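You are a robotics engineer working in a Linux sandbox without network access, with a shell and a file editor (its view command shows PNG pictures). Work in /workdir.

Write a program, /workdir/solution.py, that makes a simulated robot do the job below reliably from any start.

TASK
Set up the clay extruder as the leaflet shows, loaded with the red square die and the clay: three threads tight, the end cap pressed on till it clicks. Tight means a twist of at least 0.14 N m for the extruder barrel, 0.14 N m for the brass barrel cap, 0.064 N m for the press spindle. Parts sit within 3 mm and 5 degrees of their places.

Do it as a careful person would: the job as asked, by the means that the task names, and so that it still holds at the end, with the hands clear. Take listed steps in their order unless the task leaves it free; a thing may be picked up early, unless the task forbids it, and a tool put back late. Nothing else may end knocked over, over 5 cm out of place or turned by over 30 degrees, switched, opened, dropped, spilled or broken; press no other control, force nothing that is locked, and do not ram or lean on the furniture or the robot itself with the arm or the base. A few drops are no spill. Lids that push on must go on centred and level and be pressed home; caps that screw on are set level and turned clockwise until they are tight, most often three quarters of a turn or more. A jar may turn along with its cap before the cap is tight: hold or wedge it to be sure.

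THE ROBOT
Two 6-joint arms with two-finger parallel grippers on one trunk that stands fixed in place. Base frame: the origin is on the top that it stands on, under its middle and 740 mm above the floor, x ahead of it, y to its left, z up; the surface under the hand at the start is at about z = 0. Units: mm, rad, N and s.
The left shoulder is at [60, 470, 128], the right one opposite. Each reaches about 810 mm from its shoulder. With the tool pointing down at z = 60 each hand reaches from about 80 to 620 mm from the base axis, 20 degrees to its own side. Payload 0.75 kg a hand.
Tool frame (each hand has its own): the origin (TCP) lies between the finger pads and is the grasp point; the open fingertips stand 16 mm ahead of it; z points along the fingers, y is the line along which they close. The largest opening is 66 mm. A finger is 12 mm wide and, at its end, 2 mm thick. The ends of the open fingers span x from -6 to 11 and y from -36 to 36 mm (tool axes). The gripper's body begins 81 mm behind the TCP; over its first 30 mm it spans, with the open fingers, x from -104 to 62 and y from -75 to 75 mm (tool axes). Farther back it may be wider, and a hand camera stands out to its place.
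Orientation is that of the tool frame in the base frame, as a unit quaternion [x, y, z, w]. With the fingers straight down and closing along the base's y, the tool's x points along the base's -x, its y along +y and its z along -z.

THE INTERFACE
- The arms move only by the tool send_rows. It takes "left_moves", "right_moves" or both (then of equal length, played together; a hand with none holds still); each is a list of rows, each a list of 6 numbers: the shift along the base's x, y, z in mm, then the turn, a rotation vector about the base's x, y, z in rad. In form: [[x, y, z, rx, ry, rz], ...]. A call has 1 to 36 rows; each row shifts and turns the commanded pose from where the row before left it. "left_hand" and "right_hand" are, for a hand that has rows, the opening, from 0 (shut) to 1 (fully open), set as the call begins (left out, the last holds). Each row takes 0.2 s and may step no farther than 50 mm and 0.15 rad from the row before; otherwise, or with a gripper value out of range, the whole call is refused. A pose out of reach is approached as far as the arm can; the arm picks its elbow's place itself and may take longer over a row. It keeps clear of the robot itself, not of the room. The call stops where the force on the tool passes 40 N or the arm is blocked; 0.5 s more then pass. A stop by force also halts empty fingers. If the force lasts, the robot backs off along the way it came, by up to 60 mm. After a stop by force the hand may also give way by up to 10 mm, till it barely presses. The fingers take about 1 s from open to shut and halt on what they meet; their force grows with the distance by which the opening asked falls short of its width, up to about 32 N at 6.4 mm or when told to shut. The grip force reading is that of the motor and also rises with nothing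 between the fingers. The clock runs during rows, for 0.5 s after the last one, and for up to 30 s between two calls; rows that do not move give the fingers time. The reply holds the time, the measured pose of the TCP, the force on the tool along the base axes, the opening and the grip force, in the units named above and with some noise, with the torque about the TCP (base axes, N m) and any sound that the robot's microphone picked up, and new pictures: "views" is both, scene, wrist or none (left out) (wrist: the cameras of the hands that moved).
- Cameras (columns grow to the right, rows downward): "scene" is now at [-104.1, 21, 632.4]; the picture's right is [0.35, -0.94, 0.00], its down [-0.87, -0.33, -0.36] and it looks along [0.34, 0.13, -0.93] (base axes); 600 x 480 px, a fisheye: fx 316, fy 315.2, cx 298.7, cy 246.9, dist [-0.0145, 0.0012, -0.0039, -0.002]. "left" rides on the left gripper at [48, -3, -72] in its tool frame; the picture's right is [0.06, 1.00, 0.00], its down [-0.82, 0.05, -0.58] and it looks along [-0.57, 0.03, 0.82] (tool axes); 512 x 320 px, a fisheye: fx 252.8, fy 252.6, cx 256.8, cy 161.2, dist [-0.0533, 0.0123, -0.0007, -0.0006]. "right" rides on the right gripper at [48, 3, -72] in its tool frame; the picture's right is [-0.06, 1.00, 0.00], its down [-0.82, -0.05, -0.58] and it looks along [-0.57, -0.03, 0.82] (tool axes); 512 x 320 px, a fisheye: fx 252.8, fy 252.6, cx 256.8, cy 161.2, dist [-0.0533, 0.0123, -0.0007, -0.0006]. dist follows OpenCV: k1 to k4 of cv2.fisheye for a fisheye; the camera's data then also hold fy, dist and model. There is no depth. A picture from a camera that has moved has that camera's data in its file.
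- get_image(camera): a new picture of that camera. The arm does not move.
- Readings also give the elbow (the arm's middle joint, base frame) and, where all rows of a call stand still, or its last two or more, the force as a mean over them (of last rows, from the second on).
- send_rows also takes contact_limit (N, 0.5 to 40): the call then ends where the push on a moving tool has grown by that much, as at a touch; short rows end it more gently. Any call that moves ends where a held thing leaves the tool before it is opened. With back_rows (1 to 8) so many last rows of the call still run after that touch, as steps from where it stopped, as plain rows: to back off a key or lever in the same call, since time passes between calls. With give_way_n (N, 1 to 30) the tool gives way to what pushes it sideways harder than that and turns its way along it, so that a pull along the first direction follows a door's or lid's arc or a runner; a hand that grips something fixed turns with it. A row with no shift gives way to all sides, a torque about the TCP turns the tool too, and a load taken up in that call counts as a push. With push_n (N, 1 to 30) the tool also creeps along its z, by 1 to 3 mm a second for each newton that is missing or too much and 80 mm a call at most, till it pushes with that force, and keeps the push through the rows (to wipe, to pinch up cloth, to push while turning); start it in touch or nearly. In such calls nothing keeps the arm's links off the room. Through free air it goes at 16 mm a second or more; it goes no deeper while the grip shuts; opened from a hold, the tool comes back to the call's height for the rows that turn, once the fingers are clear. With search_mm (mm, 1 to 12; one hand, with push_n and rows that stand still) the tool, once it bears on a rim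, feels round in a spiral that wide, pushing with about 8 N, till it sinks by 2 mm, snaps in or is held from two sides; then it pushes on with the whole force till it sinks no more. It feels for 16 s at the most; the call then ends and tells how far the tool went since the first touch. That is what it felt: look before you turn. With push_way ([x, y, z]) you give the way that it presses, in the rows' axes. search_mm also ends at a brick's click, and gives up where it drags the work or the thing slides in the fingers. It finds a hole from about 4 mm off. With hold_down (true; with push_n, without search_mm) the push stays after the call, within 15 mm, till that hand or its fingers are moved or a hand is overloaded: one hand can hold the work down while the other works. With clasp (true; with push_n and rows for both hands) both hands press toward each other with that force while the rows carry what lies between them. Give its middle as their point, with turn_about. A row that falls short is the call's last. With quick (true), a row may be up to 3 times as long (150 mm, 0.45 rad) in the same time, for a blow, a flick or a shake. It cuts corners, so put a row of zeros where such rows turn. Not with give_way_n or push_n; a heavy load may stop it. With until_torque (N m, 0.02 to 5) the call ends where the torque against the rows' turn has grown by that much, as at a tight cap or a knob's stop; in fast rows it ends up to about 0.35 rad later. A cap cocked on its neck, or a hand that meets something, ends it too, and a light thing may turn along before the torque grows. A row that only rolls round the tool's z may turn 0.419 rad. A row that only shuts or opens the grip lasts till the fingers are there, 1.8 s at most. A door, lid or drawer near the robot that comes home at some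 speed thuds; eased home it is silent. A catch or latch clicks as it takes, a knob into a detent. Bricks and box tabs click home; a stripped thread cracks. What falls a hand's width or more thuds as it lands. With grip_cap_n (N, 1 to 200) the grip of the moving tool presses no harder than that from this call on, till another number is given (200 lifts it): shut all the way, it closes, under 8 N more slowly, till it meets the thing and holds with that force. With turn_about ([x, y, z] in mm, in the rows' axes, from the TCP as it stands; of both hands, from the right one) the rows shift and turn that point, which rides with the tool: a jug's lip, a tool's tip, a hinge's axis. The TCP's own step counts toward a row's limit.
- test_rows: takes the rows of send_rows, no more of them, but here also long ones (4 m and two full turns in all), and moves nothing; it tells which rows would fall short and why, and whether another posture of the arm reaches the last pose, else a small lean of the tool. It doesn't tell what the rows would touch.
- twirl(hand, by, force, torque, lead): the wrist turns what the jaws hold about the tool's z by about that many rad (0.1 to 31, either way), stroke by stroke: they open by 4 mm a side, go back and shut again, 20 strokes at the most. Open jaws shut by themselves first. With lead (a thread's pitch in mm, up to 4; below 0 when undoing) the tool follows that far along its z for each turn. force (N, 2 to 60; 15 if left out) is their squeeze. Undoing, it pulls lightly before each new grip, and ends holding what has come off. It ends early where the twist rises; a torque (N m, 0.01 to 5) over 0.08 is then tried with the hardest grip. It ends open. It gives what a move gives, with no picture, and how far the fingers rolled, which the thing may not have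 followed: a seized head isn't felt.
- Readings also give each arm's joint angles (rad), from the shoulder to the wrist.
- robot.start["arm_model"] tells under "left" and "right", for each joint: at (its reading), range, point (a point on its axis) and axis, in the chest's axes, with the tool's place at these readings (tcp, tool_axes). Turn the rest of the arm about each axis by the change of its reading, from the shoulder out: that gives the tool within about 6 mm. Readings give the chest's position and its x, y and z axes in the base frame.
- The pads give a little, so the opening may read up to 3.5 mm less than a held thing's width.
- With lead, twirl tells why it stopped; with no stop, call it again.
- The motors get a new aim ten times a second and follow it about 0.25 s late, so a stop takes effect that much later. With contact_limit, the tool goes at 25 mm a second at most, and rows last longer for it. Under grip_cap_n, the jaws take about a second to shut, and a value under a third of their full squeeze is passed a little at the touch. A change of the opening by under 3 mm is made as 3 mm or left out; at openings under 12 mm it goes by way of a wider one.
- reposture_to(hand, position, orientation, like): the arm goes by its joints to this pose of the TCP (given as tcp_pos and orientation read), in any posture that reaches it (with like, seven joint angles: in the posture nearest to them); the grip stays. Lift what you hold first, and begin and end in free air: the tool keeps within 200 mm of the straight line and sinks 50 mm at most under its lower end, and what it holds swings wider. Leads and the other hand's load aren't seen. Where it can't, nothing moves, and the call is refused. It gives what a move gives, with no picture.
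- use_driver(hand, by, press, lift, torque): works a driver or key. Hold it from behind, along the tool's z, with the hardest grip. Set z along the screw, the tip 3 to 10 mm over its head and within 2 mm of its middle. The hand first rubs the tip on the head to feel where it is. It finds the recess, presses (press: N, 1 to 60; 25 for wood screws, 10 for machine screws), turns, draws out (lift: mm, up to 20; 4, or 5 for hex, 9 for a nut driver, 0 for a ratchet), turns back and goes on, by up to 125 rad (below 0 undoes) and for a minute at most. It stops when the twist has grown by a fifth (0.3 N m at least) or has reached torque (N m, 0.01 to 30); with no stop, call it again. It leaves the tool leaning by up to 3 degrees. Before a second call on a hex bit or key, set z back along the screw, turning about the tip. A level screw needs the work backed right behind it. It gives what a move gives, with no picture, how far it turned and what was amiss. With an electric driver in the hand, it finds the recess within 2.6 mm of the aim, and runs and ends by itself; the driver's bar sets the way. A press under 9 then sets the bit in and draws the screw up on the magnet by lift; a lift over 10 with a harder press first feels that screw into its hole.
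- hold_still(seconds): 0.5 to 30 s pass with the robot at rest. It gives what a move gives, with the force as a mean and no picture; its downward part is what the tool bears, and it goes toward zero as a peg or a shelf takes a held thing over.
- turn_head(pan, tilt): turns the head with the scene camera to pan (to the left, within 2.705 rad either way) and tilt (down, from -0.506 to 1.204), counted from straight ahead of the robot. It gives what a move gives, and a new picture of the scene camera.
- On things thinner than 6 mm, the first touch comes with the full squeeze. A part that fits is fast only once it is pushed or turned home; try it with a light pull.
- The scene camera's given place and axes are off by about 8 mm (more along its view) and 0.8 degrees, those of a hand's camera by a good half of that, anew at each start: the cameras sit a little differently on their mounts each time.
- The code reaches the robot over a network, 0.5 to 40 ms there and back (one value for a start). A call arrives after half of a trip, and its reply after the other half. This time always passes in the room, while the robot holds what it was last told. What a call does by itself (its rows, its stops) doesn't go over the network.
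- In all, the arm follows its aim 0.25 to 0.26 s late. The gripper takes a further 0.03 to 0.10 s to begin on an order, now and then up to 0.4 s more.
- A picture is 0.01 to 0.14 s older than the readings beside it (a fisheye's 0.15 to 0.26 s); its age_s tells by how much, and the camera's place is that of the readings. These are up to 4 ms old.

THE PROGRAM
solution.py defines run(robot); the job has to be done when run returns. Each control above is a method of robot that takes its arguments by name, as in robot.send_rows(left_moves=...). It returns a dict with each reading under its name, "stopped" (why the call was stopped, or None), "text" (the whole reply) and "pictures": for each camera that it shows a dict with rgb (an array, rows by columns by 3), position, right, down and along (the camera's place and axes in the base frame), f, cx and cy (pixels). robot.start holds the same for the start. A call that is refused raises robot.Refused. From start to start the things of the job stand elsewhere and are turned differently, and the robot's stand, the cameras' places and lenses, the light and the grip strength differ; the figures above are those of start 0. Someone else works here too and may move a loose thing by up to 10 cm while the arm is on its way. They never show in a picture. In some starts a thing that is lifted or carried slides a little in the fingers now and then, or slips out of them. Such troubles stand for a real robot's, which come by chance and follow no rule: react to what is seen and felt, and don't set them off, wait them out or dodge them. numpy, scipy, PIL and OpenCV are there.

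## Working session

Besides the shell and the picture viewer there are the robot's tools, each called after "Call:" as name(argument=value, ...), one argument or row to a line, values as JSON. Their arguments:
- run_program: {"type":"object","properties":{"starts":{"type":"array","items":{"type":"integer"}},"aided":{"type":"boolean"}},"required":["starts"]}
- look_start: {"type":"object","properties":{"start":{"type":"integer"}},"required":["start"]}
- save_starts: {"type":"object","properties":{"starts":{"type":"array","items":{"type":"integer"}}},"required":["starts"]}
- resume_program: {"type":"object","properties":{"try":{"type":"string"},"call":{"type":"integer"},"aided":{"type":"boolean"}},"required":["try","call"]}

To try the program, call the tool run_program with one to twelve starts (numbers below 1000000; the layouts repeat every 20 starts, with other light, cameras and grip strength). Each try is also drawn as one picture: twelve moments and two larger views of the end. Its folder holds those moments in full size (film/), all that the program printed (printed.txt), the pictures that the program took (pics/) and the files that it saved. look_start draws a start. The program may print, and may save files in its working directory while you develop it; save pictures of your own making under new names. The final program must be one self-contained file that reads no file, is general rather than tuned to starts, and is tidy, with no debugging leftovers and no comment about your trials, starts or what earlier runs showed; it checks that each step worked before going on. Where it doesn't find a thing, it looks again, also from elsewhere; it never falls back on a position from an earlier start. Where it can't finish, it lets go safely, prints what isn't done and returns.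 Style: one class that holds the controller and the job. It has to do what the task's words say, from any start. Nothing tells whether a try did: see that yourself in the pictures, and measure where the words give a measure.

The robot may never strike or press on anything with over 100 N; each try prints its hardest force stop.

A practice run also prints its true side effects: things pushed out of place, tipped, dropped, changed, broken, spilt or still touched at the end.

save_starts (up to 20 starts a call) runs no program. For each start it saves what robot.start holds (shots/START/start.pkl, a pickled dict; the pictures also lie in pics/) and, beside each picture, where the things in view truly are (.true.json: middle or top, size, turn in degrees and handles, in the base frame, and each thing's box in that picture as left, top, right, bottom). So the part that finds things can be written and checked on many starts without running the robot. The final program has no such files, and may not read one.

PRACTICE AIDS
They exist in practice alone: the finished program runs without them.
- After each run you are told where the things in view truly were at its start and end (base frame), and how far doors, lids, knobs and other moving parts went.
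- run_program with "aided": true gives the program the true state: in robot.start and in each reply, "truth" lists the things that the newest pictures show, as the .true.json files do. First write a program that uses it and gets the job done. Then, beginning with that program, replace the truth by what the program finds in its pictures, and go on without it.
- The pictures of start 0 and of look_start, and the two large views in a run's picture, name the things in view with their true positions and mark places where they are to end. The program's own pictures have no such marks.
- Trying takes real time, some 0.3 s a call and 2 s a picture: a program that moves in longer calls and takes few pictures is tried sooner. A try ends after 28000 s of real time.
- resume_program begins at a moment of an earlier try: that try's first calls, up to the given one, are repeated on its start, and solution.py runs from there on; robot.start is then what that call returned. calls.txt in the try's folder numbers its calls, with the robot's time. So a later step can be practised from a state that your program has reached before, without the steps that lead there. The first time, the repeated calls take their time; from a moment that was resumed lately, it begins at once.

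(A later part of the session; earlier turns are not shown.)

```bash
cd /workdir/work; wc -l src/*.py; cat build.sh final.sh devsol.sh
```

```text
  102 src/00_geometry.py
  132 src/10_shapes.py
  158 src/20_things.py
  222 src/30_vision.py
  116 src/40_arm.py
  274 src/50_motion.py
  234 src/60_seeing.py
  268 src/70_handling.py
  178 src/80_fitting.py
  119 src/90_job.py
 1803 total
#!/bin/bash
cat /workdir/work/src/*.py > /workdir/work/job.py
#!/bin/bash
# writes the self-contained program
cd /workdir/work; ./build.sh; grep -v 'self\.trace2\?(' job.py > /workdir/solution.py; awk 'length>120{print FILENAME": "FNR" too long"}' /workdir/solution.py
#!/bin/bash
cd /workdir/work; ./build.sh; cat > /workdir/solution.py <<'E'
import sys; sys.path.insert(0,'/workdir/work')
from dev import *
def run(robot):
    guard(Dev(Proxy(robot)).run)
E
```

```bash
cd /workdir/work; cat src/00_geometry.py src/10_shapes.py src/20_things.py
```

```text
"""Sets up the clay extruder as its leaflet shows.

The head camera finds the stand and the parts. Each hand then calibrates itself on the stand, picks a
part under its own camera, measures how the part lies in the fingers and fits it with a gentle push.
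Units are mm, rad, N and s; a pose is a 4 x 4 matrix.
"""
from itertools import chain
from types import SimpleNamespace as Record

import cv2
import numpy as np
from numpy.linalg import norm
from scipy.spatial.transform import Rotation

TURN = 2 * np.pi
UP = np.array([0.0, 0.0, 1.0])


# ---------------------------------------------------------------- poses

def pose(place=(0, 0, 0), turn=np.eye(3)):
    place, turn = np.asarray(place, float), np.asarray(turn, float)
    result = np.zeros(np.broadcast_shapes(place.shape[:-1], turn.shape[:-2]) + (4, 4))
    result[..., :3, :3], result[..., :3, 3], result[..., 3, 3] = turn, place, 1
    return result


def about(axis, angle):
    """The rotation (or many of them) about axis 0, 1 or 2."""
    angle = np.asarray(angle, float)
    i, j = (axis + 1) % 3, (axis + 2) % 3
    result = np.zeros(angle.shape + (3, 3))
    result[..., axis, axis] = 1
    result[..., i, i] = result[..., j, j] = np.cos(angle)
    result[..., j, i], result[..., i, j] = np.sin(angle), -np.sin(angle)
    return result


def standing(x=0.0, y=0.0, z=0.0, yaw=0.0):
    return pose((x, y, z), about(2, yaw))


def yaw_of(frame):
    return np.arctan2(-frame[0, 1], frame[1, 1])


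def tip_of(frame):
    return np.arccos(np.clip(frame[2, 2], -1, 1))


def upright(frame):
    return tip_of(frame) < 1


def grounded(frame):
    return standing(*frame[:2, 3], 0, yaw_of(frame))


def raised(frames, height):
    return pose(height * UP) @ frames


def inv(frame):
    return np.linalg.inv(frame)


def apply(frame, points):
    return np.asarray(points, float) @ frame[:3, :3].T + frame[:3, 3]


def twist(step):
    """The pose of a shift and a rotation vector."""
    return pose(step[:3], cv2.Rodrigues(np.array(step[3:6], float))[0])


def untwist(frame):
    return np.r_[frame[:3, 3], Rotation.from_matrix(frame[:3, :3]).as_rotvec()]


def alike(one, other):
    """Tells whether two poses put a thing's axis in about the same place."""
    return norm((one - other)[:2, 3]) < 10 and one[:3, 2] @ other[:3, 2] > 0.9


def row_between(before, after):
    """The shift and the turn, both along the base's axes, from one pose to another."""
    return untwist(pose(after[:3, 3] - before[:3, 3], after[:3, :3] @ before[:3, :3].T))


def wrap(angle, period=TURN):
    return (angle + period / 2) % period - period / 2


def lattice(*axes):
    return np.stack(np.meshgrid(*axes), -1).reshape(-1, len(axes))


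def span(reach, step):
    count = int(reach / step)
    return np.arange(-count, count + 1) * float(step)


# ---------------------------------------------------------------- shapes

def tube(outer, low, high, inner=0.0):
    return Record(kind='tube', outer=outer, inner=inner, low=low, high=high)


def bevelled(radius, high, bevel, low=0.0):
    """A cylinder with bevelled edges, as two tubes."""
    return [tube(radius, low + bevel, high - bevel), tube(radius - bevel, high - bevel, high)]


def prism(corners, low, high, sharp=True):
    return Record(kind='prism', corners=np.array(corners, float), low=low, high=high, sharp=sharp)


def box(x0, x1, y0, y1, low, high):
    return prism([(x0, y0), (x1, y0), (x1, y1), (x0, y1)], low, high)


def mark(corners, height):
    """A closed line on a level face, such as the edge of a hole."""
    return Record(kind='mark', corners=np.array(corners, float), low=height, high=height, sharp=False)


def ngon(count, radius, phase=0.0, middle=(0, 0)):
    angles = phase + np.arange(count) * TURN / count
    return np.c_[radius * np.cos(angles), radius * np.sin(angles)] + middle


def rounded(half_length, half_width, radius):
    """The corners of an oblong whose own corners are rounded."""
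    arc = ngon(8, radius)[:3] + (half_length - radius, half_width - radius)
    half = np.vstack([arc, arc[::-1] * (-1, 1)])
    return np.vstack([half, -half])


def lifted(solids, height, yaw=0.0):
    result = [Record(**{**vars(s), 'low': s.low + height, 'high': s.high + height}) for s in solids]
    for solid in result:
        if solid.kind != 'tube':
            solid.corners = solid.corners @ about(2, yaw)[:2, :2].T
    return result


def outline(solids, eye, step):
    """Points along the edges and contours that the eye may see, with their directions."""
    points, ways = [], []

    def shares(length):
        count = max(2, int(length / step))
        return (np.arange(count) + 0.5) / count

    def line(start, end):
        way = np.subtract(end, start)
        if norm(way) > 0.5:
            share = shares(norm(way))
            points.append(start + share[:, None] * way)
            ways.append(np.tile(way / norm(way), (len(share), 1)))

    for solid in solids:
        heights = {solid.low, solid.high}
        if solid.kind == 'tube':
            for radius in {solid.inner, solid.outer} - {0}:
                angles = shares(TURN * radius) * TURN
                for z in heights:
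                    points.append(np.c_[radius * np.cos(angles), radius * np.sin(angles), np.full(len(angles), z)])
                    ways.append(np.c_[-np.sin(angles), np.cos(angles), 0 * angles])
            half = np.arccos(solid.outer / max(norm(eye[:2]), solid.outer))
            for angle in np.arctan2(eye[1], eye[0]) + np.array([-half, half]):
                foot = solid.outer * np.array([np.cos(angle), np.sin(angle)])
                line(np.r_[foot, solid.low], np.r_[foot, solid.high])
        else:
            for start, end in zip(solid.corners, np.roll(solid.corners, -1, 0)):
                if solid.sharp:
                    line(np.r_[start, solid.low], np.r_[start, solid.high])
                for z in heights:
                    line(np.r_[start, z], np.r_[end, z])
    return np.vstack(points), np.vstack(ways)


def sides(corners):
    """Outward normals and offsets of a polygon's sides."""
    along = np.roll(corners, -1, 0) - corners
    normals = np.c_[along[:, 1], -along[:, 0]] / norm(along, axis=1)[:, None]
    return normals, (corners * normals).sum(1)


def hidden(solids, points, eye):
    """Tells for each point whether a solid lies between it and the eye."""
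    ray = eye - points
    length = norm(ray, axis=1)
    ray = ray / length[:, None] + 1e-9
    result = np.zeros(len(points), bool)
    for solid in solids:
        if solid.kind == 'mark':
            continue
        ends = (np.array([[solid.low + 0.02], [solid.high - 0.02]]) - points[:, 2]) / ray[:, 2]
        first, last = np.maximum(ends.min(0), 0), np.minimum(ends.max(0), length)
        if solid.kind == 'tube':
            flat = (ray[:, :2] ** 2).sum(1)
            nearest = -(points[:, :2] * ray[:, :2]).sum(1) / flat
            inside = 0
            for radius, sign in ((solid.outer - 0.05, 1), (solid.inner + 0.05, -1)):
                half = np.sqrt(np.maximum(nearest ** 2 + (radius ** 2 - (points[:, :2] ** 2).sum(1)) / flat, 0))
                inside += sign * np.maximum(np.minimum(last, nearest + half) - np.maximum(first, nearest - half), 0)
        else:
            normals, offsets = sides(solid.corners)
            rate = ray[:, :2] @ normals.T + 1e-12
            cross = (offsets - 0.05 - points[:, :2] @ normals.T) / rate
            inside = (np.minimum(last, np.where(rate > 0, cross, np.inf).min(1))
                      - np.maximum(first, np.where(rate < 0, cross, -np.inf).max(1)))
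        result |= inside > 0.3
    return result


def distance(solids, points):
    """How far each point lies outside the solids; tubes count as full."""
    result = np.full(points.shape[:-1], np.inf)
    for solid in solids:
        if solid.kind == 'mark':
            continue
        if solid.kind == 'tube':
            level = np.hypot(points[..., 0], points[..., 1]) - solid.outer
        else:
            normals, offsets = sides(solid.corners)
            level = (points[..., :2] @ normals.T - offsets).max(-1)
        upright = np.maximum(solid.low - points[..., 2], points[..., 2] - solid.high)
        outside = np.hypot(np.maximum(level, 0), np.maximum(upright, 0))
        result = np.minimum(result, outside + np.minimum(np.maximum(level, upright), 0))
    return result


# ---------------------------------------------------------------- the things

def kind(solids, patch, colour, spread, folds=0):
    """A thing as it stands on the table.

    patch is the solid that shows its colour: brightness, red and blue as logarithms against the table.
    folds is its rotational symmetry (0: round).
    """
    yaws = [0.0] if patch.kind == 'tube' else span(min(np.pi / folds, TURN / 4), TURN / 36)
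    return Record(solids=solids, patch=[patch], colour=colour, spread=spread, folds=folds, rest=pose(),
                  height=max(solid.high for solid in solids), level=0.3 * patch.low + 0.7 * patch.high,
                  yaws=yaws, flips=[0.0])


STAND = ([box(-110.2, 59.2, -61.6, 61.6, 0, 8), box(-25.4, 23.8, 27.5, 37.7, 8, 50),
          box(-25.4, 23.8, -37.7, -27.5, 8, 50), box(35, 42.6, -25.8, 25.8, 8, 21),
          tube(41, 50, 60, 12.8), tube(22.8, 60, 68, 18.7)]
         + [prism(ngon(6, 6, TURN / 12, middle), 8, 11.8) for middle in lattice((-96.1, 46.2), (-49.2, 49.2))])
TRAY = [prism(rounded(65, 25, 5), 0, 18, sharp=False), mark(rounded(62.5, 22.5, 3), 18)]
DIE = tube(17.75, 0, 18)
WHEEL = [prism(ngon(16, np.tile([25.7, 28.8], 8)), 0, 14, sharp=False), mark(ngon(6, 6.05, TURN / 4), 14)]
SPINDLE = [tube(5, 1.5, 50.1), tube(10.7, 50.1, 65.4), prism(ngon(6, 5.6), 65.4, 79.8), tube(3.4, 79.8, 88.6)]
BLOCK = box(-30, 30, -30, 30, 0, 32)
SPINDLE_IN_BLOCK = 6.0
IN_BLOCK = (0.4, 0.4, 0.2, 0.03, 0.03, 0.1)
LEAFLET_LEAN = np.arctan2(145, 265)
LEAFLET_FACE = pose((-86, 0, 0), about(1, LEAFLET_LEAN - TURN / 4))
LEAFLET_SHEET = box(0, 302, -210, 210, -1, 0)
LEAFLET_GROUND = box(-95, 600, -225, 225, -1, 300)

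KINDS = {
    'stand': kind(STAND, STAND[0], (-0.36, -0.44, -0.02), (0.3, 0.16, 0.12), folds=1),
    'tray': kind(TRAY, TRAY[0], (0.4, -0.05, 0.11), (0.16, 0.07, 0.08), folds=2),
    'block': kind([BLOCK], BLOCK, (0.1, 0.13, -0.19), (0.25, 0.06, 0.08), folds=4),
    'cap': kind([tube(28.8, 1, 14.9), tube(15.85, 14.9, 36, 6.4)], tube(28, 0, 15),
                (-0.35, 0.17, -0.62), (0.3, 0.09, 0.17)),
    'wheel': kind(WHEEL, tube(27, 0, 14), (-0.72, -0.05, 0.14), (0.22, 0.07, 0.09), folds=2),
    'barrel': kind([tube(27.7, 1, 11, 18.2), tube(23.15, 11, 88, 18.2)], tube(17.5, 88, 88),
                   (-0.72, -0.04, 0.11), (0.3, 0.07, 0.09)),
    'clay': kind(bevelled(17.6, 50, 2), tube(17.5, 0, 49), (-0.15, 0.37, -0.09), (0.25, 0.08, 0.07)),
    'die': kind(bevelled(18, 18, 1) + [mark(ngon(4, 9.2), 18)], DIE, (-0.17, 0.65, 0.04), (0.27, 0.16, 0.07), folds=4),
    'round die': kind([DIE], DIE, (-0.15, -0.28, 0.45), (0.27, 0.11, 0.14)),
    'triangle die': kind([DIE], DIE, (0.0, 0.1, -0.58), (0.25, 0.07, 0.16)),
    'piston': kind(bevelled(18.1, 12.2, 1) + bevelled(7, 32.2, 1.5, 10.7), tube(18.1, 0, 12),
                   (0.36, -0.05, 0.11), (0.2, 0.07, 0.08)),
    'end cap': kind([tube(10, 1, 13.5), mark(ngon(20, 8), 15.5), mark(ngon(12, 3.6), 1)], tube(10, 0, 14),
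                    (-0.11, 0.51, -0.17), (0.25, 0.11, 0.07)),
    'spindle': kind(SPINDLE, SPINDLE[1], (-0.2, -0.04, 0.1), (0.35, 0.06, 0.07), folds=6),
}


def fall_of(leans, height, width):
    """How a part may lie once it has fallen, and how it is turned back.

    leans gives for each angle (degrees) by which it may lie tipped the angle at which the hand lets it go again.
    Meanwhile it is gripped at this height of its axis, where it is so wide.
    """
    return Record(leans={np.radians(tip): np.radians(lean) for tip, lean in leans.items()}, height=height, width=width)


FALLS = {
    'die': fall_of({90: 40}, 9, 36),
    'barrel': fall_of({93.3: 17, 180: 105}, 52, 46.3),
    'clay': fall_of({90: 14}, 33, 35),
    'piston': fall_of({120: 46}, 6, 36.2),
    'cap': fall_of({121: 48, 180: 125}, 8, 57.6),
    'spindle': fall_of({84: 0}, 58, 21.4),
    'end cap': fall_of({90: 33, 180: 115}, 7.5, 20),
}
BARE_METAL = {'colour': (0.0, -0.05, 0.12), 'spread': (1.0, 0.06, 0.045)}


def tipped(name, tip):
    """A part's pose when it is tipped so far and touches the table, with its middle over the origin."""
    turned = pose(turn=about(1, tip)) @ standing(z=-KINDS[name].height / 2)
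    return raised(turned, -apply(turned, outline(KINDS[name].solids, UP, 2)[0])[:, 2].min()) if tip else pose()


def fallen(name):
    """The kinds of thing that a part may be once it has fallen."""
    for tip in FALLS[name].leans if name in FALLS else ():
        thing = Record(**{**vars(KINDS[name]), **(BARE_METAL if name in ('barrel', 'spindle') else {})})
        thing.patch, thing.rest = thing.solids, tipped(name, tip)
        thing.level = apply(thing.rest, thing.height / 2 * UP)[2]
        if tip < 3:
            thing.yaws, thing.flips = span(TURN / 4, TURN / 36), [0.0, np.pi]
        yield thing


def on_table(name, where, doubt):
    """How doubtful the pose of a thing is that is on the table within about so many mm of a pose."""
    if not upright(where):
        return doubt, doubt, 0.4, 0.002, 0.01, 0.1
    return doubt, doubt, 0.2, 0.002, 0.002, 0.1 if KINDS[name].folds else 1e-4


def on_extruder(name):
    """How doubtful the pose of a part is that has been set on the extruder."""
    if name == 'tray':
        return 4, 2, 0.3, 0.005, 0.005, 0.04
    return 0.5, 0.5, 3 if name == 'die' else 0.7, 0.015, 0.015, 0.1 if KINDS[name].folds else 1e-4


def breadth(name):
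    """How far a thing reaches from its axis."""
    return norm(outline(KINDS[name].solids, UP, 16)[0][:, :2], axis=1).max()


def step_of(tips, width, force, rims, rest, seat, ways=0, behind=0.0, pitch=0.0, twist_needed=0.0):
    """How a part is gripped and fitted.

    tips: height of the fingertips above its foot; ways: the number of ways round to grip it (0: any);
    behind: how far behind its middle it is gripped. The heights of its foot on the extruder: rims, where it
    can bear on an edge on its way down; rest, where the hand sets it down; seat, where it ends.
    """
    return Record(tips=tips, width=width, force=force, rims=rims, rest=rest, seat=seat, ways=ways, behind=behind,
                  pitch=pitch, twist_needed=twist_needed)


STEPS = {
    'tray': step_of(10.5, 50, 28, [8], 8, 8, ways=2, behind=32),
    'die': step_of(9, 36, 32, [68], 61, 60),
    'barrel': step_of(60, 46.3, 32, [68], 66, 60, pitch=2, twist_needed=0.14),
    'clay': step_of(36, 35, 5, [148], 114, 78),
    'piston': step_of(15, 14, 32, [148], 133, 128),
    'cap': step_of(19, 31.7, 32, [148], 145, 139, pitch=2, twist_needed=0.14),
    'spindle': step_of(51, 21.4, 32, [175], 174, 162, pitch=3, twist_needed=0.064),
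    'wheel': step_of(3.5, 56, 28, [251, 242], 228, 228, ways=8),
    'end cap': step_of(4.2, 20, 28, [251], 244.5, 242.5),
}
TILTS = (0.0, 0.13, 0.26, 0.39, 0.52, -0.26, -0.45)
RIGHTING_TILTS = (-0.55, -0.38, -0.2, 0.0, 0.3, 0.55, 0.75, 0.95)
TRAY_SEAT, TRAY_SLIDE = -30.3, 84.0
TRAY_LANE = [box(-195, -100, -42, 42, 0, 100)]
TABLE = [box(-2000, 2000, -2000, 2000, -100, 0)]
BEYOND_WORK_AREA = [box(-900, 900, -900, -630, 0, 900), box(440, 900, -900, 900, 0, 900),
                    box(320, 440, -900, 900, 0, 120)]
TABLE_POINTS = lattice(np.arange(40, 480, 8), np.arange(-440, 440, 8), [0])
EXACT = (0.15, 0.15, 0.15, 0.001, 0.001, 0.001)
FASTENED = ('barrel', 'cap', 'spindle', 'end cap')
FREE_TWIST = 0.06
PECKS = np.vstack([np.zeros((2, 3)), np.c_[ngon(5, 1.8)[[0, 2, 4, 1, 3]], np.zeros(5)]])


def resting(name, yaw=0.0):
    """Where the hand sets a part down, in the stand's axes, for one turn or many."""
    return pose((TRAY_SEAT * (name == 'tray'), 0, STEPS[name].rest), about(2, yaw))


def entering(name, yaw=0.0):
    """Where a part's fitting begins."""
    return pose(((TRAY_SEAT - TRAY_SLIDE) * (name == 'tray'), 0, STEPS[name].rims[0] + 6), about(2, yaw))


def headroom(name):
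    """How far over its grasp the hand clears a part."""
    return KINDS[name].height - STEPS[name].tips + 10
```

```bash
cd /workdir/work; cat src/30_vision.py src/40_arm.py
```

```text
# ---------------------------------------------------------------- pictures

def make_view(picture):
    """A picture as brightness, red and blue in logarithms, with its lens and a mask of what is of no use."""
    logs = np.log(cv2.GaussianBlur(picture['rgb'].astype(np.float32), (0, 0), 0.7) + 20)
    height, width = logs.shape[:2]
    rows, columns = np.mgrid[:height, :width]
    mask = np.hypot(columns - width / 2, rows - height / 2) > picture['f']
    mask[:3] = mask[-3:] = mask[:, :3] = mask[:, -3:] = True
    left, _, right = np.linalg.svd(np.c_[picture['right'], picture['down'], picture['along']])
    return Record(tones=np.dstack([logs.mean(2), logs[..., 0] - logs[..., 1], logs[..., 2] - logs[..., 1]]),
                  focal=np.array([picture['f'], picture['fy']]), middle=np.array([picture['cx'], picture['cy']]),
                  bend=picture['dist'], mask=mask.astype(np.uint8), given=pose(picture['position'], left @ right),
                  flows={}, table=None)


def project(view, points):
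    """Pixels of points that are given in the fisheye's own axes."""
    radius = np.hypot(points[..., 0], points[..., 1]) + 1e-9
    angle = np.minimum(np.arctan2(radius, points[..., 2]), 1.5)
    scale = angle * np.polyval(np.r_[view.bend[::-1], 1], angle ** 2) / radius
    return view.middle + view.focal * points[..., :2] * scale[..., None]


def read_at(image, pixels, outside=0):
    """The image's values at a table (rows by columns by 2) of pixels."""
    return cv2.remap(image, pixels.astype(np.float32), None, cv2.INTER_LINEAR, borderValue=outside)


def silhouette(view, frame, solids):
    """The pixels that the solids cover; frame is their pose in the camera's axes."""
    image = np.zeros_like(view.mask)
    for solid in solids:
        points = apply(frame, outline([solid], inv(frame)[:3, 3], 4)[0])
        if (points[:, 2] > 0).sum() > 2:
            pixels = project(view, points[points[:, 2] > 0])
            cv2.fillConvexPoly(image, cv2.convexHull(pixels.round().astype(np.int32)), 1)
    return image


def grown(image, pixels):
    return cv2.dilate(image, cv2.getStructuringElement(cv2.MORPH_ELLIPSE, (2 * pixels + 1,) * 2))


def table_tones(view):
    """What the bare table would look like at each pixel, with its light and shade."""
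    if view.table is None:
        pixels = project(view, apply(inv(view.camera(view.eye.state)), TABLE_POINTS))[None]
        usual = np.median(read_at(view.tones, pixels)[read_at(view.mask, pixels, 1) == 0], 0)
        apart = view.tones - usual
        bare = ((norm(apart[..., 1:], axis=2) < 0.05) & (view.mask == 0)).astype(np.float32)
        shade, weight = (cv2.GaussianBlur(image, (0, 0), 25) for image in (bare * apart[..., 0], bare))
        view.table = usual + (shade / (weight + 0.02))[..., None] * (1, 0, 0)
    return view.table


def likeness(view, thing):
    """How well each pixel has the thing's colour, from 0 to 1."""
    apart = (((view.tones - table_tones(view) - thing.colour) / thing.spread) ** 2).sum(2)
    return ((view.mask == 0) / (1 + (apart / 4.5) ** 3)).astype(np.float32)


def colour_score(view, frame, thing):
    """The share of the thing's colour inside its patch, less that around the thing."""
    like, free = likeness(view, thing), view.mask == 0
    patch = silhouette(view, frame, thing.patch) > 0
    whole = silhouette(view, frame, thing.solids)
    around = (grown(whole, 5) > grown(whole, 1)) & free
    if (patch & free).sum() < max(10, 0.3 * patch.sum()) or not around.any():
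        return 0.0
    return like[patch & free].mean() - like[around].mean()


def edges_of(view, frame, solids, step, blockers=()):
    """The visible edge points of solids: their places, pixels, normals in the picture and weights.

    Solids that are given as a pair of arrays are ready points and directions.
    Blockers are pairs of solids and their pose in the camera's axes.
    """
    if isinstance(solids, tuple):
        points, ways = solids
        keep = np.ones(len(points), bool)
    else:
        points, ways = outline(solids, inv(frame)[:3, 3], step)
        keep = ~hidden(solids, points, inv(frame)[:3, 3])
    for others, where in blockers:
        keep &= ~hidden(others, apply(inv(where) @ frame, points), inv(where)[:3, 3])
    pixels = project(view, apply(frame, points))
    along = (project(view, apply(frame, points + 0.1 * ways)) - pixels) * 10 * step
    length = norm(along, axis=1) + 1e-9
    keep &= read_at(view.mask, pixels[None], 1)[0] == 0
    normals = np.c_[-along[:, 1], along[:, 0]] / length[:, None]
    return points[keep], pixels[keep], normals[keep], np.minimum(length[keep] / 4, 1)


def flow(view, blur):
    """The blurred field of edge directions, as doubled angles."""
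    if blur not in view.flows:
        dx, dy = (cv2.Sobel(view.tones, cv2.CV_32F, *order) / 8 for order in ((1, 0), (0, 1)))
        xx, xy, yy = (dx * dx).sum(2), (dx * dy).sum(2), (dy * dy).sum(2)
        strength = np.sqrt(xx + yy) + 1e-6
        gain = (view.mask == 0) / strength / (strength + 0.04)
        view.flows[blur] = cv2.GaussianBlur(np.dstack([(xx - yy) * gain, 2 * xy * gain]), (0, 0), blur)
    return view.flows[blur]


def shift_scores(view, frame, solids, shifts, blur, blockers=()):
    """How well the solids' edges lie on the picture's, for each shift along their own axes."""
    points, _, normals, weights = edges_of(view, frame, solids, 4, blockers)
    if len(points) < 5:
        return np.zeros(len(shifts))
    doubled = np.c_[normals[:, 0] ** 2 - normals[:, 1] ** 2, 2 * normals.prod(1)] * weights[:, None] / weights.sum()
    return np.concatenate([
        np.einsum('spk,pk->s', read_at(flow(view, blur), project(view, apply(frame, points + some[:, None]))), doubled)
        for some in np.array_split(shifts, 1 + len(shifts) // 500)])


def best_shift(view, solids, place, mean, cov, blur, blockers):
    """Shifts the solids, as far as the covariance allows, onto the picture's edges. Gives the score and the state."""
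    frame, moves = place(mean), slopes(place, mean)[:3]
    eye, spread = inv(frame)[:3, 3], moves @ cov @ moves.T
    step = 1.2 * blur * max(norm(eye), 60) / view.focal[0]
    axes = np.linalg.svd(eye[None])[2]
    reaches = 3 * np.sqrt(np.diag(axes @ spread @ axes.T))
    shifts = lattice(span(reaches[0], 2.5 * step), span(reaches[1], step), span(reaches[2], step)) @ axes
    unlikely = np.einsum('si,ij,sj->s', shifts, np.linalg.inv(spread + step ** 2 / 4 * np.eye(3)), shifts)
    shifts, unlikely = shifts[unlikely < 10], unlikely[unlikely < 10]
    scores = shift_scores(view, frame, solids, shifts, blur, blockers) * (1 - 0.015 * unlikely)
    shift = np.linalg.solve(spread + step ** 2 / 12 * np.eye(3), shifts[scores.argmax()])
    return scores.max(), mean + cov @ moves.T @ shift


def nearest_edges(view, pixels, normals, reach):
    """For each pixel the offset along its normal to the likeliest edge, and that edge's strength."""
    offsets = np.arange(-reach - 1.5, reach + 1.6, 0.5)
    line = pixels[:, None] + offsets[:, None] * normals[:, None]
    aside = 1.5 * np.c_[normals[:, 1], -normals[:, 0]][:, None]
    profile = sum(cv2.remap(view.tones, (line + side * aside).astype(np.float32), None, cv2.INTER_CUBIC,
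                            borderMode=cv2.BORDER_REPLICATE) for side in (-1, 0, 1)) / 3
    slope = norm(profile[:, 4:] - profile[:, :-4], axis=2) / 2
    before, here, after, offsets = slope[:, :-2], slope[:, 1:-1], slope[:, 2:], offsets[3:-3]
    merit = ((here >= before) & (here > after) & (read_at(view.mask, line[:, 3:-3], 1) == 0)) * np.minimum(here, 0.08)
    merit = merit * np.exp(-0.5 * (offsets / (0.6 * reach)) ** 2)
    best = np.arange(len(pixels)), merit.argmax(1)
    fraction = 0.25 * (before - after)[best] / np.minimum((before - 2 * here + after)[best], -1e-9)
    found = merit[best] > 0
    return np.where(found, offsets[best[1]] + fraction, 0), np.where(found, here[best], 0)


def slopes(place, state):
    """The twist of the pose place(state) per unit of each number of the state."""
    back = inv(place(state))
    steps = np.array([back @ place(state + step) - np.eye(4) for step in 1e-5 * np.eye(len(state))]) / 1e-5
    return np.vstack([steps[:, :3, 3].T, steps[:, 2, 1], steps[:, 0, 2], steps[:, 1, 0]])


def refine(view, solids, place, mean, cov, state, reaches, blockers):
    """Draws the solids' edges to the nearest of the picture's, which are sought within each reach (pixels) in turn."""
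    prior = np.linalg.inv(cov)
    for reach in reaches:
        frame = place(state)
        points, pixels, normals, weights = edges_of(view, frame, solids, 2, blockers)
        if weights.sum() < 4:
            return Record(state=mean, cov=cov, found=0.0, merit=0.0)
        offsets, strength = nearest_edges(view, pixels, normals, reach)
        rates = np.stack([((project(view, apply(frame @ twist(step), points)) - pixels) * normals).sum(1) / 1e-5
                          for step in 1e-5 * np.eye(6)], 1) @ slopes(place, state)
        trust = weights * np.clip((strength - 0.012) / 0.04, 0, 1) * min(2, 120 / weights.sum())
        step = np.zeros(len(state))
        for _ in range(4):
            pull = rates.T * trust / (1 + ((rates @ step - offsets) / (0.25 * reach)) ** 2) ** 1.5
            step = np.linalg.solve(pull @ rates + prior, pull @ offsets - prior @ (state - mean))
        state = state + step
    miss = rates @ step - offsets
    match = np.minimum(strength / 0.05, 1) * np.exp(-2 * miss ** 2)
    telling = weights * np.sqrt((rates @ np.linalg.inv(rates.T * weights @ rates + prior) * rates).sum(1))
    return Record(state=state, cov=np.linalg.inv(pull @ rates + prior),
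                  found=np.average((abs(miss) < 1) & (strength > 0.02), weights=weights),
                  merit=np.average(match, weights=telling) - 0.002 * (state - mean) @ prior @ (state - mean))


def fit(view, solids, place, mean, cov, reaches, blockers=()):
    """Fits the solids' edges to the picture. place(state) is their pose in the camera's axes.

    The state has a Gaussian prior. A coarse search, over shifts and the most doubtful turn, gives the starts.
    The result holds the new state, its covariance, the share of edges found and a merit to compare fits by.
    """
    turns = slopes(place, mean)[3:]
    sizes, axes = np.linalg.eigh(turns @ cov @ turns.T)
    lever = cov @ turns.T @ axes[:, -1] / sizes[-1]
    angles = span(1.6 * np.sqrt(sizes[-1]), 0.045)
    rest = cov - np.outer(lever, lever) * max(sizes[-1] - 0.025 ** 2, 0)
    starts = sorted((best_shift(view, solids, place, mean + angle * lever, rest, reaches[0] / 3, blockers)
                     for angle in angles), key=lambda start: -start[0])
    results = [refine(view, solids, place, mean, cov, state, reaches, blockers) for _, state in starts[:3]]
    return max(results, key=lambda result: result.merit)


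def colour_peaks(view, thing, leaflet, count):
    """Poses on the table where the thing's footprint best covers its colour, clear of the leaflet's pictures."""
    cell = 2.5
    xs, ys = np.arange(-130, 620, cell), np.arange(-580, 580, cell)
    ground = np.dstack([*np.meshgrid(xs, ys), np.full((len(ys), len(xs)), thing.level)])
    chart = read_at(likeness(view, thing), project(view, apply(inv(view.camera(view.eye.state)), ground)))
    chart[distance([LEAFLET_GROUND], apply(inv(leaflet), ground)) < 0] = 0
    size = norm(apply(thing.rest, outline(thing.patch, UP, 4)[0])[:, :2], axis=1).max()
    cells = np.dstack(np.meshgrid(span(size + 12, cell), span(size + 12, cell), [thing.level]))
    scores = []
    for yaw in thing.yaws:
        gap = distance(thing.patch, apply(inv(standing(yaw=yaw) @ thing.rest), cells))
        inside, around = gap < 0.01, (gap > 4) & (gap < 11)
        scores.append(cv2.filter2D(chart, -1, inside / inside.sum() - 0.5 * around / around.sum()))
    best, which = np.max(scores, 0), np.argmax(scores, 0)
    peaks = []
    while len(peaks) < count and best.max() > 0.12:
        row, column = np.unravel_index(best.argmax(), best.shape)
        peaks += [standing(xs[column], ys[row], 0, thing.yaws[which[row, column]] + flip) @ thing.rest
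                  for flip in thing.flips]
        cv2.circle(best, (int(column), int(row)), int(max(size, 20) / cell), 0, -1)
    return peaks


# ---------------------------------------------------------------- the arms

UPPER_ARM, FOREARM, HAND = 306.0, 300.0, 200.0
LINK_TO_TOOL = about(1, TURN / 4)
DOWN = about(1, np.pi)
JOINT_RANGE = np.array([[-2.9, 0.2, -2.7, -1.3, 0.35, -2.9], [2.9, 2.2, -0.36, 1.3, 2.1, 2.9]])
FULL_OPENING = 66.0
PINCH = np.array([2.5, 0.0, 10.0])
STIFFNESS = np.array([43, 265, 227, 10.4, 37, 10.4])
STILL = [0.0] * 6
WRIST_HOP = np.array([0, 0, 0, 0.007, 0.007, 0])
LOCAL_ERROR = np.array([0.7, 0.7, 0.7, 0.005, 0.005, 0.005])

# Straight edges of a finger in tool axes, y from its inner face: start, end and number of points.
FINGER_EDGES = [((7.77, 0.40, 17.21), (0.89, 0.12, 16.38), 6), ((-1.40, 0.29, 13.87), (-25.03, 6.99, -53.56), 30),
                ((9.56, 1.18, 15.81), (16.96, 18.34, -22.02), 24), ((8.59, 4.27, -28.0), (11.18, 5.85, -42.09), 10),
                ((12.45, 6.10, -44.36), (20.41, 7.02, -52.84), 8)]
FINGER_OUTLINE = np.array([(9.25, 0.46, 17.39), (-0.59, 0.06, 16.2), (-27.74, 7.76, -61.31), (-27.74, 60, -61.31),
                           (33, 60, -45), (30, 20, -45), (19.53, 24.3, -35.16)])

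# Balls (x, y, z, radius) that fill a finger and the rest of the hand.
FINGER_BALLS = np.array([(0.5, 1.3, 15.5, 1.3), (4.5, 1.3, 15.5, 1.3), (8.3, 1.3, 15.8, 1.3), (0, 3, 8, 3),
                         (8, 3, 8, 3), (-2, 5.5, -3, 5), (8, 5.5, -3, 5), (-5, 10, -18, 8), (8, 10, -18, 8),
                         (-9, 15, -37, 11), (9, 15, -37, 11), (-14, 20, -60, 15), (12, 20, -60, 15)])
HAND_BALLS = np.array([(x, y, -103, 24) for x in (-12, 12) for y in (-55, -28, 0, 28, 55)]
                      + [(52, 0, -80, 18), (-50, 0, -115, 32), (-80, 0, -120, 34), (0, 0, -150, 45), (0, 0, -200, 45)])
ROUND_HAND = [tube(105, -20, 400)]


def forward(shoulder, joints):
    """The tool's pose and the elbow's place for one posture or many."""
    turn = about(2, joints[..., 0]) @ about(1, -joints[..., 1])
    elbow = shoulder + UPPER_ARM * turn[..., 0]
    turn = turn @ about(1, -joints[..., 2])
    wrist = elbow + FOREARM * turn[..., 0]
    turn = turn @ about(0, joints[..., 3]) @ about(1, joints[..., 4]) @ about(0, joints[..., 5])
    return pose(wrist + HAND * turn[..., 0], turn @ LINK_TO_TOOL), elbow


def inverse(shoulder, tools):
    """The postures for tool poses; out of reach, the arm is given as stretched."""
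    wrist = tools[..., :3, 3] - HAND * tools[..., :3, 2] - shoulder
    bend = np.arccos(np.clip(((wrist ** 2).sum(-1) - UPPER_ARM ** 2 - FOREARM ** 2) / (2 * UPPER_ARM * FOREARM), -1, 1))
    swing = np.arctan2(wrist[..., 1], wrist[..., 0])
    rise = (np.arctan2(wrist[..., 2], norm(wrist[..., :2], axis=-1))
            + np.arctan2(FOREARM * np.sin(bend), UPPER_ARM + FOREARM * np.cos(bend)))
    rest = about(1, rise - bend) @ about(2, -swing) @ tools[..., :3, :3] @ LINK_TO_TOOL.T
    return np.stack([swing, rise, -bend, np.arctan2(rest[..., 1, 0], -rest[..., 2, 0]),
                     np.arccos(np.clip(rest[..., 0, 0], -1, 1)), np.arctan2(rest[..., 0, 1], rest[..., 0, 2])], -1)


def within_range(joints, margin=0.0):
    return ((joints > JOINT_RANGE[0] + margin) & (joints < JOINT_RANGE[1] - margin)).all(-1)


def awkwardness(joints):
    """What a posture costs: a stretched elbow and a twisted wrist are avoided."""
    cost = (4 * np.maximum(joints[..., 2] + 0.75, 0) + 0.5 * joints[..., 3] ** 2 + 0.12 * joints[..., 5] ** 2
            + np.maximum(abs(joints[..., 5]) - 2.3, 0))
    return np.where(within_range(joints, 0.04), cost, np.inf)


def lead(joints, way):
    """By how much the command has to lead each joint, for its sag and for its friction in the way that it moves."""
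    upper, fore = np.cos(joints[1]), np.cos(joints[1] + joints[2])
    sag = np.array([0, 13.5 * upper + 6.5 * fore, 9.5 * fore, 0, 0, 0])
    return (sag + way * np.array([1.8, 9.5 * upper + 7 * fore, 5.0, 2.4, 1.6, 2.0])) / 1000


def pointing(azimuth, tilt):
    """The tool's turn with the camera behind it as seen along the azimuth and the fingers tilted ahead."""
    return about(2, azimuth) @ about(1, -np.asarray(tilt)) @ DOWN


def grasp_of(step, azimuth, tilt):
    """The tool's pose in a part's axes, for one azimuth or many."""
    height = step.tips + max(7.4 * np.cos(tilt) + 6.8 * np.sin(tilt), 6.2 * np.cos(tilt) - 3.1 * np.sin(tilt))
    return pose(turn=about(2, azimuth)) @ pose((-step.behind, 0, height), pointing(0, tilt)) @ pose(-PINCH)


def tilt_cost(tilt):
    """What a tilt of the tool costs; tilted back, its camera sees heights badly."""
    return np.maximum(2.5 * tilt, -5 * tilt)


def both_fingers(points, opening):
    one = np.array(points, float)
    one[:, 1] += opening / 2
    other = one.copy()
    other[:, 1] *= -1
    return np.vstack([one, other])


def finger_edges(opening):
    points = np.vstack([np.linspace(*edge) for edge in FINGER_EDGES])
    ways = np.vstack([np.tile(np.subtract(end, start), (count, 1)) for start, end, count in FINGER_EDGES])
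    return both_fingers(points, opening), both_fingers(ways / norm(ways, axis=1)[:, None], 0)


def finger_mask(view, mount, opening):
    image = np.zeros_like(view.mask)
    rim = np.vstack(np.linspace(FINGER_OUTLINE, np.roll(FINGER_OUTLINE, -1, 0), 8, axis=1))
    for finger in np.split(both_fingers(rim, opening), 2):
        cv2.fillPoly(image, [project(view, apply(inv(mount), finger)).round().astype(np.int32)], 1)
    return grown(image, 3)


def nominal_mount(side):
    """The hand camera's pose in tool axes as drawn; side is 1 on the left and -1 on the right."""
    along = np.array([-0.573, 0.035 * side, 0.819])
    right = np.array([0.06 * side, 0.998, 0.0])
    right -= along * (right @ along)
    turn = np.c_[right, np.cross(along, right), along]
    return pose((48, -3 * side, -71), turn / norm(turn, axis=0))
```

```bash
cd /workdir/work; cat src/50_motion.py
```

```text
# ---------------------------------------------------------------- the controller and the job

class ExtruderJob:
    """Controller and job. A step that goes wrong raises RuntimeError and is tried afresh."""

    def __init__(self, robot):
        self.robot = robot
        self.reply = robot.start
        self.arms = [self.new_arm('left', 1), self.new_arm('right', -1)]
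        self.head = Record(state=np.zeros(6), cov=np.diag([5, 5, 9, 0.01, 0.01, 0.01]) ** 2)
        self.stand = None
        self.leaflet = None
        self.places = {}
        self.fitted = {}
        self.wound = {}
        self.fastened = set()
        self.moved = set()
        self.upset = set()
        self.refuted = []
        self.spindle_in_block = True
        self.informed = False

    def new_arm(self, name, side):
        """An arm's state holds its joints' offsets, its shoulder's shift and a small local error of the tool."""
        shoulder = np.add(self.reply['chest position'], self.reply['arm_model'][name]['point'][1])
        doubt = np.r_[0.025, 0.02, 0.02, 0.05, 0.05, 0.05, 12, 12, 1, LOCAL_ERROR]
        arm = Record(name=name, side=side, shoulder=shoulder, mount=nominal_mount(side), calibrated=False,
                     state=np.zeros(15), cov=np.diag(doubt ** 2), way=np.zeros(6), bias=np.zeros(6),
                     home=pose((300, 400 * side, 240), pointing(-0.3 * side, 0)),
                     anchored=False, held=None, grip=None, lean=None, shunned=[])
        arm.seen_from = self.posture(arm)
        arm.command = self.aim(arm, arm.seen_from)
        return arm

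    # -------- where the arm is

    def other(self, arm):
        return self.arms[arm is self.arms[0]]

    def posture(self, arm):
        turn = Rotation.from_quat(self.reply[arm.name + '_orientation']).as_matrix()
        return inverse(arm.shoulder, pose(self.reply[arm.name + '_tcp_pos'], turn))

    def opening(self, arm):
        return self.reply[arm.name + '_opening']

    def tool(self, arm, joints=None, state=None):
        """The tool's true pose for postures as they are read."""
        joints = self.posture(arm) if joints is None else joints
        state = arm.state if state is None else state
        return forward(arm.shoulder + state[6:9], joints + state[:6])[0] @ twist(state[9:])

    def postures(self, arm, tools):
        """The postures, as they are read, for true poses of the tool."""
        return inverse(arm.shoulder + arm.state[6:9], tools @ inv(twist(arm.state[9:]))) - arm.state[:6]

    def balls(self, arm, joints, opening, load=None):
        """Middles (postures by balls by 3) and radii of balls that fill the arm and the balls of its load."""
        joints = np.atleast_2d(joints)
        tools, elbows = forward(arm.shoulder + arm.state[6:9], joints + arm.state[:6])
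        hand = np.vstack([both_fingers(FINGER_BALLS, opening), HAND_BALLS] + ([] if load is None else [load]))
        wrists = tools[:, :3, 3] - HAND * tools[:, :3, 2]
        links = np.hstack([np.linspace(arm.shoulder, elbows, 8, axis=1)[:, 2:], np.linspace(elbows, wrists, 8, axis=1)])
        middles = hand[:, :3] @ tools[:, :3, :3].swapaxes(1, 2) + tools[:, None, :3, 3]
        return np.hstack([middles, links]), np.r_[hand[:, 3], np.full(links.shape[1], 38)]

    # -------- what is in the way

    def stack(self):
        """The solids of the stand and of the parts on its axis."""
        return STAND + [solid for name, seat in self.fitted.items() if name != 'tray'
                        for solid in lifted(KINDS[name].solids, seat[2, 3], yaw_of(seat))]

    def mounted(self, name):
        """Tells whether a part that is not yet fitted already sits on the extruder."""
        return name in self.places and self.places[name][2, 3] > 7 and upright(self.places[name])

    def things(self, skip=()):
        """Solids and pose of the extruder and of all that stands on the table."""
        found = [(KINDS[name].solids, where) for name, where in self.places.items() if name not in skip]
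        if 'tray' in self.fitted:
            found.append((TRAY, self.stand @ self.fitted['tray']))
        if self.stand is not None and 'stand' not in skip:
            found.append((self.stack(), self.stand))
        return found

    def obstacles(self, arm, skip=()):
        """The things, the other hand as it is parked, the arms' feet, the head's post, the leaflet and the walls."""
        found = self.things(skip) + [
            (ROUND_HAND, pose(self.other(arm).home[:3, 3])),
            ([tube(100, 0, 120)], standing(*self.other(arm).shoulder[:2])),
            ([tube(104, 0, 66)], standing(*arm.shoulder[:2])),
            ([tube(40, 0, 88)], pose()), ([tube(20, 0, 560)], pose((6, 0, 90), about(1, -0.36)))]
        if self.stand is not None:
            found += [([LEAFLET_SHEET], self.leaflet @ LEAFLET_FACE), ([box(0, 96, -210, 210, 0, 150)], self.leaflet),
                      (BEYOND_WORK_AREA, self.stand)]
        return found

    def clearance(self, arm, joints, opening, obstacles, load=None):
        """For each posture the least gap between the arm and the obstacles or, but for its fingertips, the table."""
        middles, radii = self.balls(arm, joints, opening, load)
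        gaps = [distance(solids, apply(inv(where), middles)) - radii for solids, where in obstacles]
        return np.min(gaps + [np.where(radii > 9, middles[..., 2] - radii, np.inf)], axis=(0, 2))

    def load(self, arm):
        """Balls in tool axes that outline the held part."""
        if arm.held is None:
            return None
        points = outline(KINDS[arm.held].solids, UP, 16)[0]
        return np.c_[apply(arm.grip, points), np.zeros(len(points))]

    # -------- moving

    @staticmethod
    def aim(arm, joints, extra=0.0):
        """The command at which the arm comes to rest in a posture."""
        return forward(arm.shoulder, joints + lead(joints, arm.way) + arm.bias + extra)[0]

    def send(self, arm, rows, **options):
        """Sends rows and keeps track of the commanded pose. Gives the reason of a stop."""
        rows = [[float(value) for value in row] for row in rows]
        self.reply = self.robot.send_rows(**{arm.name + '_moves': rows}, **options)
        if arm.held == 'end cap' and any(sound in str(self.reply.get('heard')) for sound in ('snap', 'click')):
            self.fastened.add(arm.held)
        for step in map(twist, rows):
            arm.command = pose(step[:3, 3] + arm.command[:3, 3], step[:3, :3] @ arm.command[:3, :3])
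        stopped = self.reply['stopped'] or next((key for key in self.reply if 'out of reach' in key), None)
        if stopped:
            arm.way, arm.bias, arm.anchored = np.zeros(6), np.zeros(6), False
            arm.command = self.aim(arm, self.posture(arm))
        return stopped

    def follow(self, arm, path, ease=1, push=0.0, **options):
        """Moves through the postures. The command leads each joint by its sag and its friction.

        With push the soft joints are wound up on the way, till the tool presses down with that force.
        """
        last, before, rows = self.posture(arm), arm.command, []
        rates = self.tool(arm)[:3, :3] @ slopes(lambda some: self.tool(arm, some), last)[:3]
        wound = -push * rates[2] / 1000 / STIFFNESS
        for joints in path:
            moving = abs(joints - last) > 0.0007
            arm.way, last = np.where(moving, np.sign(joints - last), arm.way), np.where(moving, joints, last)
            after = self.aim(arm, last, wound)
            step = row_between(before, after)
            count = ease + int(max(norm(step[:3]) / 48, norm(step[3:]) / 0.145))
            rows += [step / count] * count
            before = after
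        rows.append(STILL)
        for first in range(0, len(rows), 36):
            stopped = self.send(arm, rows[first:first + 36], **options)
            if stopped:
                return stopped
        return None

    def falls_short(self, arm, path):
        """Asks the robot whether its own body or its reach would keep the arm off a path."""
        commands = [arm.command] + [self.aim(arm, joints) for joints in path]
        rows = [row_between(before, after).tolist() for before, after in zip(commands, commands[1:])]
        return any('fall short' in key for key in self.robot.test_rows(**{arm.name + '_moves': rows}))

    def lag(self, arm):
        """How far each joint trails its command beyond what sag and friction explain."""
        joints = self.posture(arm)
        return inverse(arm.shoulder, arm.command) - joints - lead(joints, arm.way) - arm.bias

    def glide(self, arm, path, ease=1):
        """Follows a path that is meant to be free, and learns what is left of the joints' lag."""
        stopped = self.follow(arm, path, ease)
        if stopped:
            raise RuntimeError(f'the {arm.name} arm was stopped: {stopped}')
        if arm.anchored:
            arm.bias = arm.bias + self.lag(arm)
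            arm.bias /= max(1, abs(arm.bias).max() / 0.06)
        else:
            arm.command = self.aim(arm, self.posture(arm))

    def relax(self, arm):
        """Takes the push off the hand where it is."""
        arm.way = np.zeros(6)
        self.follow(arm, [self.posture(arm)], ease=2)

    def line(self, arm, goal, pace):
        """The postures of a straight way to the goal in steps of so many mm."""
        start = self.tool(arm)
        way = untwist(inv(start) @ goal)
        count = 1 + int(max(norm(way[:3]) / pace, norm(way[3:]) / 0.1))
        path = self.postures(arm, np.array([start @ twist(way * (i + 1) / count) for i in range(count)]))
        if not within_range(path, -0.1).all():
            raise RuntimeError(f'the {arm.name} arm cannot reach along its way')
        return path

    def rise(self, arm, height, pace=8):
        """Lifts the hand straight up, as far of the height as it reaches."""
        tools = pose(np.outer(np.linspace(0, height, 1 + int(np.ceil(height / pace)))[1:], UP)) @ self.tool(arm)
        path = self.postures(arm, tools)
        self.glide(arm, path[np.cumprod(within_range(path, -0.03)) > 0])

    def settle(self, arm, goal, point=PINCH, tolerance=0.8):
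        """Brings a point of the tool over its place at the goal.

        The last millimetres are left to the wrist, which hops there, since its joints stick at small steps.
        """
        for _ in range(7):
            joints = self.posture(arm)
            now = self.tool(arm, joints) @ pose(point)
            miss, lean = apply(goal, point) - now[:3, 3], untwist(goal @ inv(now))[3:]
            if norm(miss[:2]) > 3 or abs(miss[2]) > 2.5 or norm(lean) > 0.025:
                step = self.postures(arm, goal) - joints
                self.glide(arm, [joints + step * (abs(step) > 0.002)], ease=3)
            elif norm(miss[:2]) > tolerance:
                rates = now[:2, :3] @ slopes(lambda some: self.tool(arm, some) @ pose(point), joints)[:3, 3:5]
                trimmed = joints + np.r_[0, 0, 0, np.linalg.solve(rates, miss[:2]), 0]
                self.glide(arm, [trimmed + WRIST_HOP, trimmed + WRIST_HOP, trimmed])
            else:
                break

    def leg(self, arm, start, end, pace):
        """Postures from start to end, by the joints, about so many mm apart."""
        rough = self.tool(arm, np.linspace(start, end, 6))
        length = norm(np.diff(rough[:, :3, 3], axis=0), axis=1).sum()
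        turn = abs(end - start)[[0, 3, 5]].sum()
        return np.linspace(start, end, 2 + int(max(length, 200 * turn) / pace))[1:]

    def travel(self, arm, goal):
        """Goes to a posture by the shortest way that keeps well clear of everything."""
        start, load, opening = self.posture(arm), self.load(arm), self.opening(arm)
        obstacles = self.obstacles(arm) + [(TABLE, pose()), (ROUND_HAND, pose(self.tool(self.other(arm))[:3, 3]))]
        ends = self.tool(arm, np.array([start, goal]))
        end_gaps = self.clearance(arm, [start, goal], opening, obstacles, load)

        def shortfall(first, last):
            path = self.leg(arm, first, last, 20)
            apart = norm(self.tool(arm, path)[:, None, :3, 3] - ends[:, :3, 3], axis=2)
            wanted = np.minimum(30, (end_gaps - 3 + 0.25 * apart).min(1))
            return max(0, (wanted - self.clearance(arm, path, opening, obstacles, load)).max())

        def detours(joints, tool):
            inward = np.r_[arm.shoulder[:2] - tool[:2, 3], 0]
            moves = lattice((0, 35, 80, 130, 190, 250), (0, 70, 140, 220))[1:] @ [UP, inward / norm(inward)]
            vias = self.postures(arm, pose(moves) @ tool)
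            return [(joints, 0)] + [(via, shortfall(joints, via)) for via in vias[within_range(vias)]]

        def length(way):
            return norm(np.diff(self.tool(arm, np.array(way))[:, :3, 3], axis=0), axis=1).sum()

        best, least = [start, goal], shortfall(start, goal)
        if least > 0:
            outward, homeward = detours(start, ends[0]), detours(goal, ends[1])
            options = [([start, first, last, goal], max(a, b)) for first, a in outward for last, b in homeward]
            for way, short in sorted(options, key=lambda option: length(option[0])):
                if short < least:
                    short = max(short, shortfall(way[1], way[2]))
                    if short < least:
                        best, least = way, short
        if least > 15:
            raise RuntimeError(f'the {arm.name} arm has no free way')
        arm.bias = np.zeros(6)
        self.glide(arm, np.vstack([self.leg(arm, a, b, 28) for a, b in zip(best, best[1:])]))

    def park(self, arm):
        goal = self.postures(arm, arm.home)
        if abs(goal - self.posture(arm)).max() > 0.15:
            self.travel(arm, goal)
        if not arm.anchored:
            arm.command, arm.anchored = forward(arm.shoulder, goal)[0], True
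            self.reply = self.robot.reposture_to(
                hand=arm.name, position=arm.command[:3, 3].tolist(), like=list(self.reply[arm.name + '_joint angles']),
                orientation=Rotation.from_matrix(arm.command[:3, :3]).as_quat().tolist())

    def set_fingers(self, arm, opening, **options):
        options[arm.name + '_hand'] = float(np.clip(opening / FULL_OPENING, 0, 1))
        self.send(arm, [STILL], **options)
```

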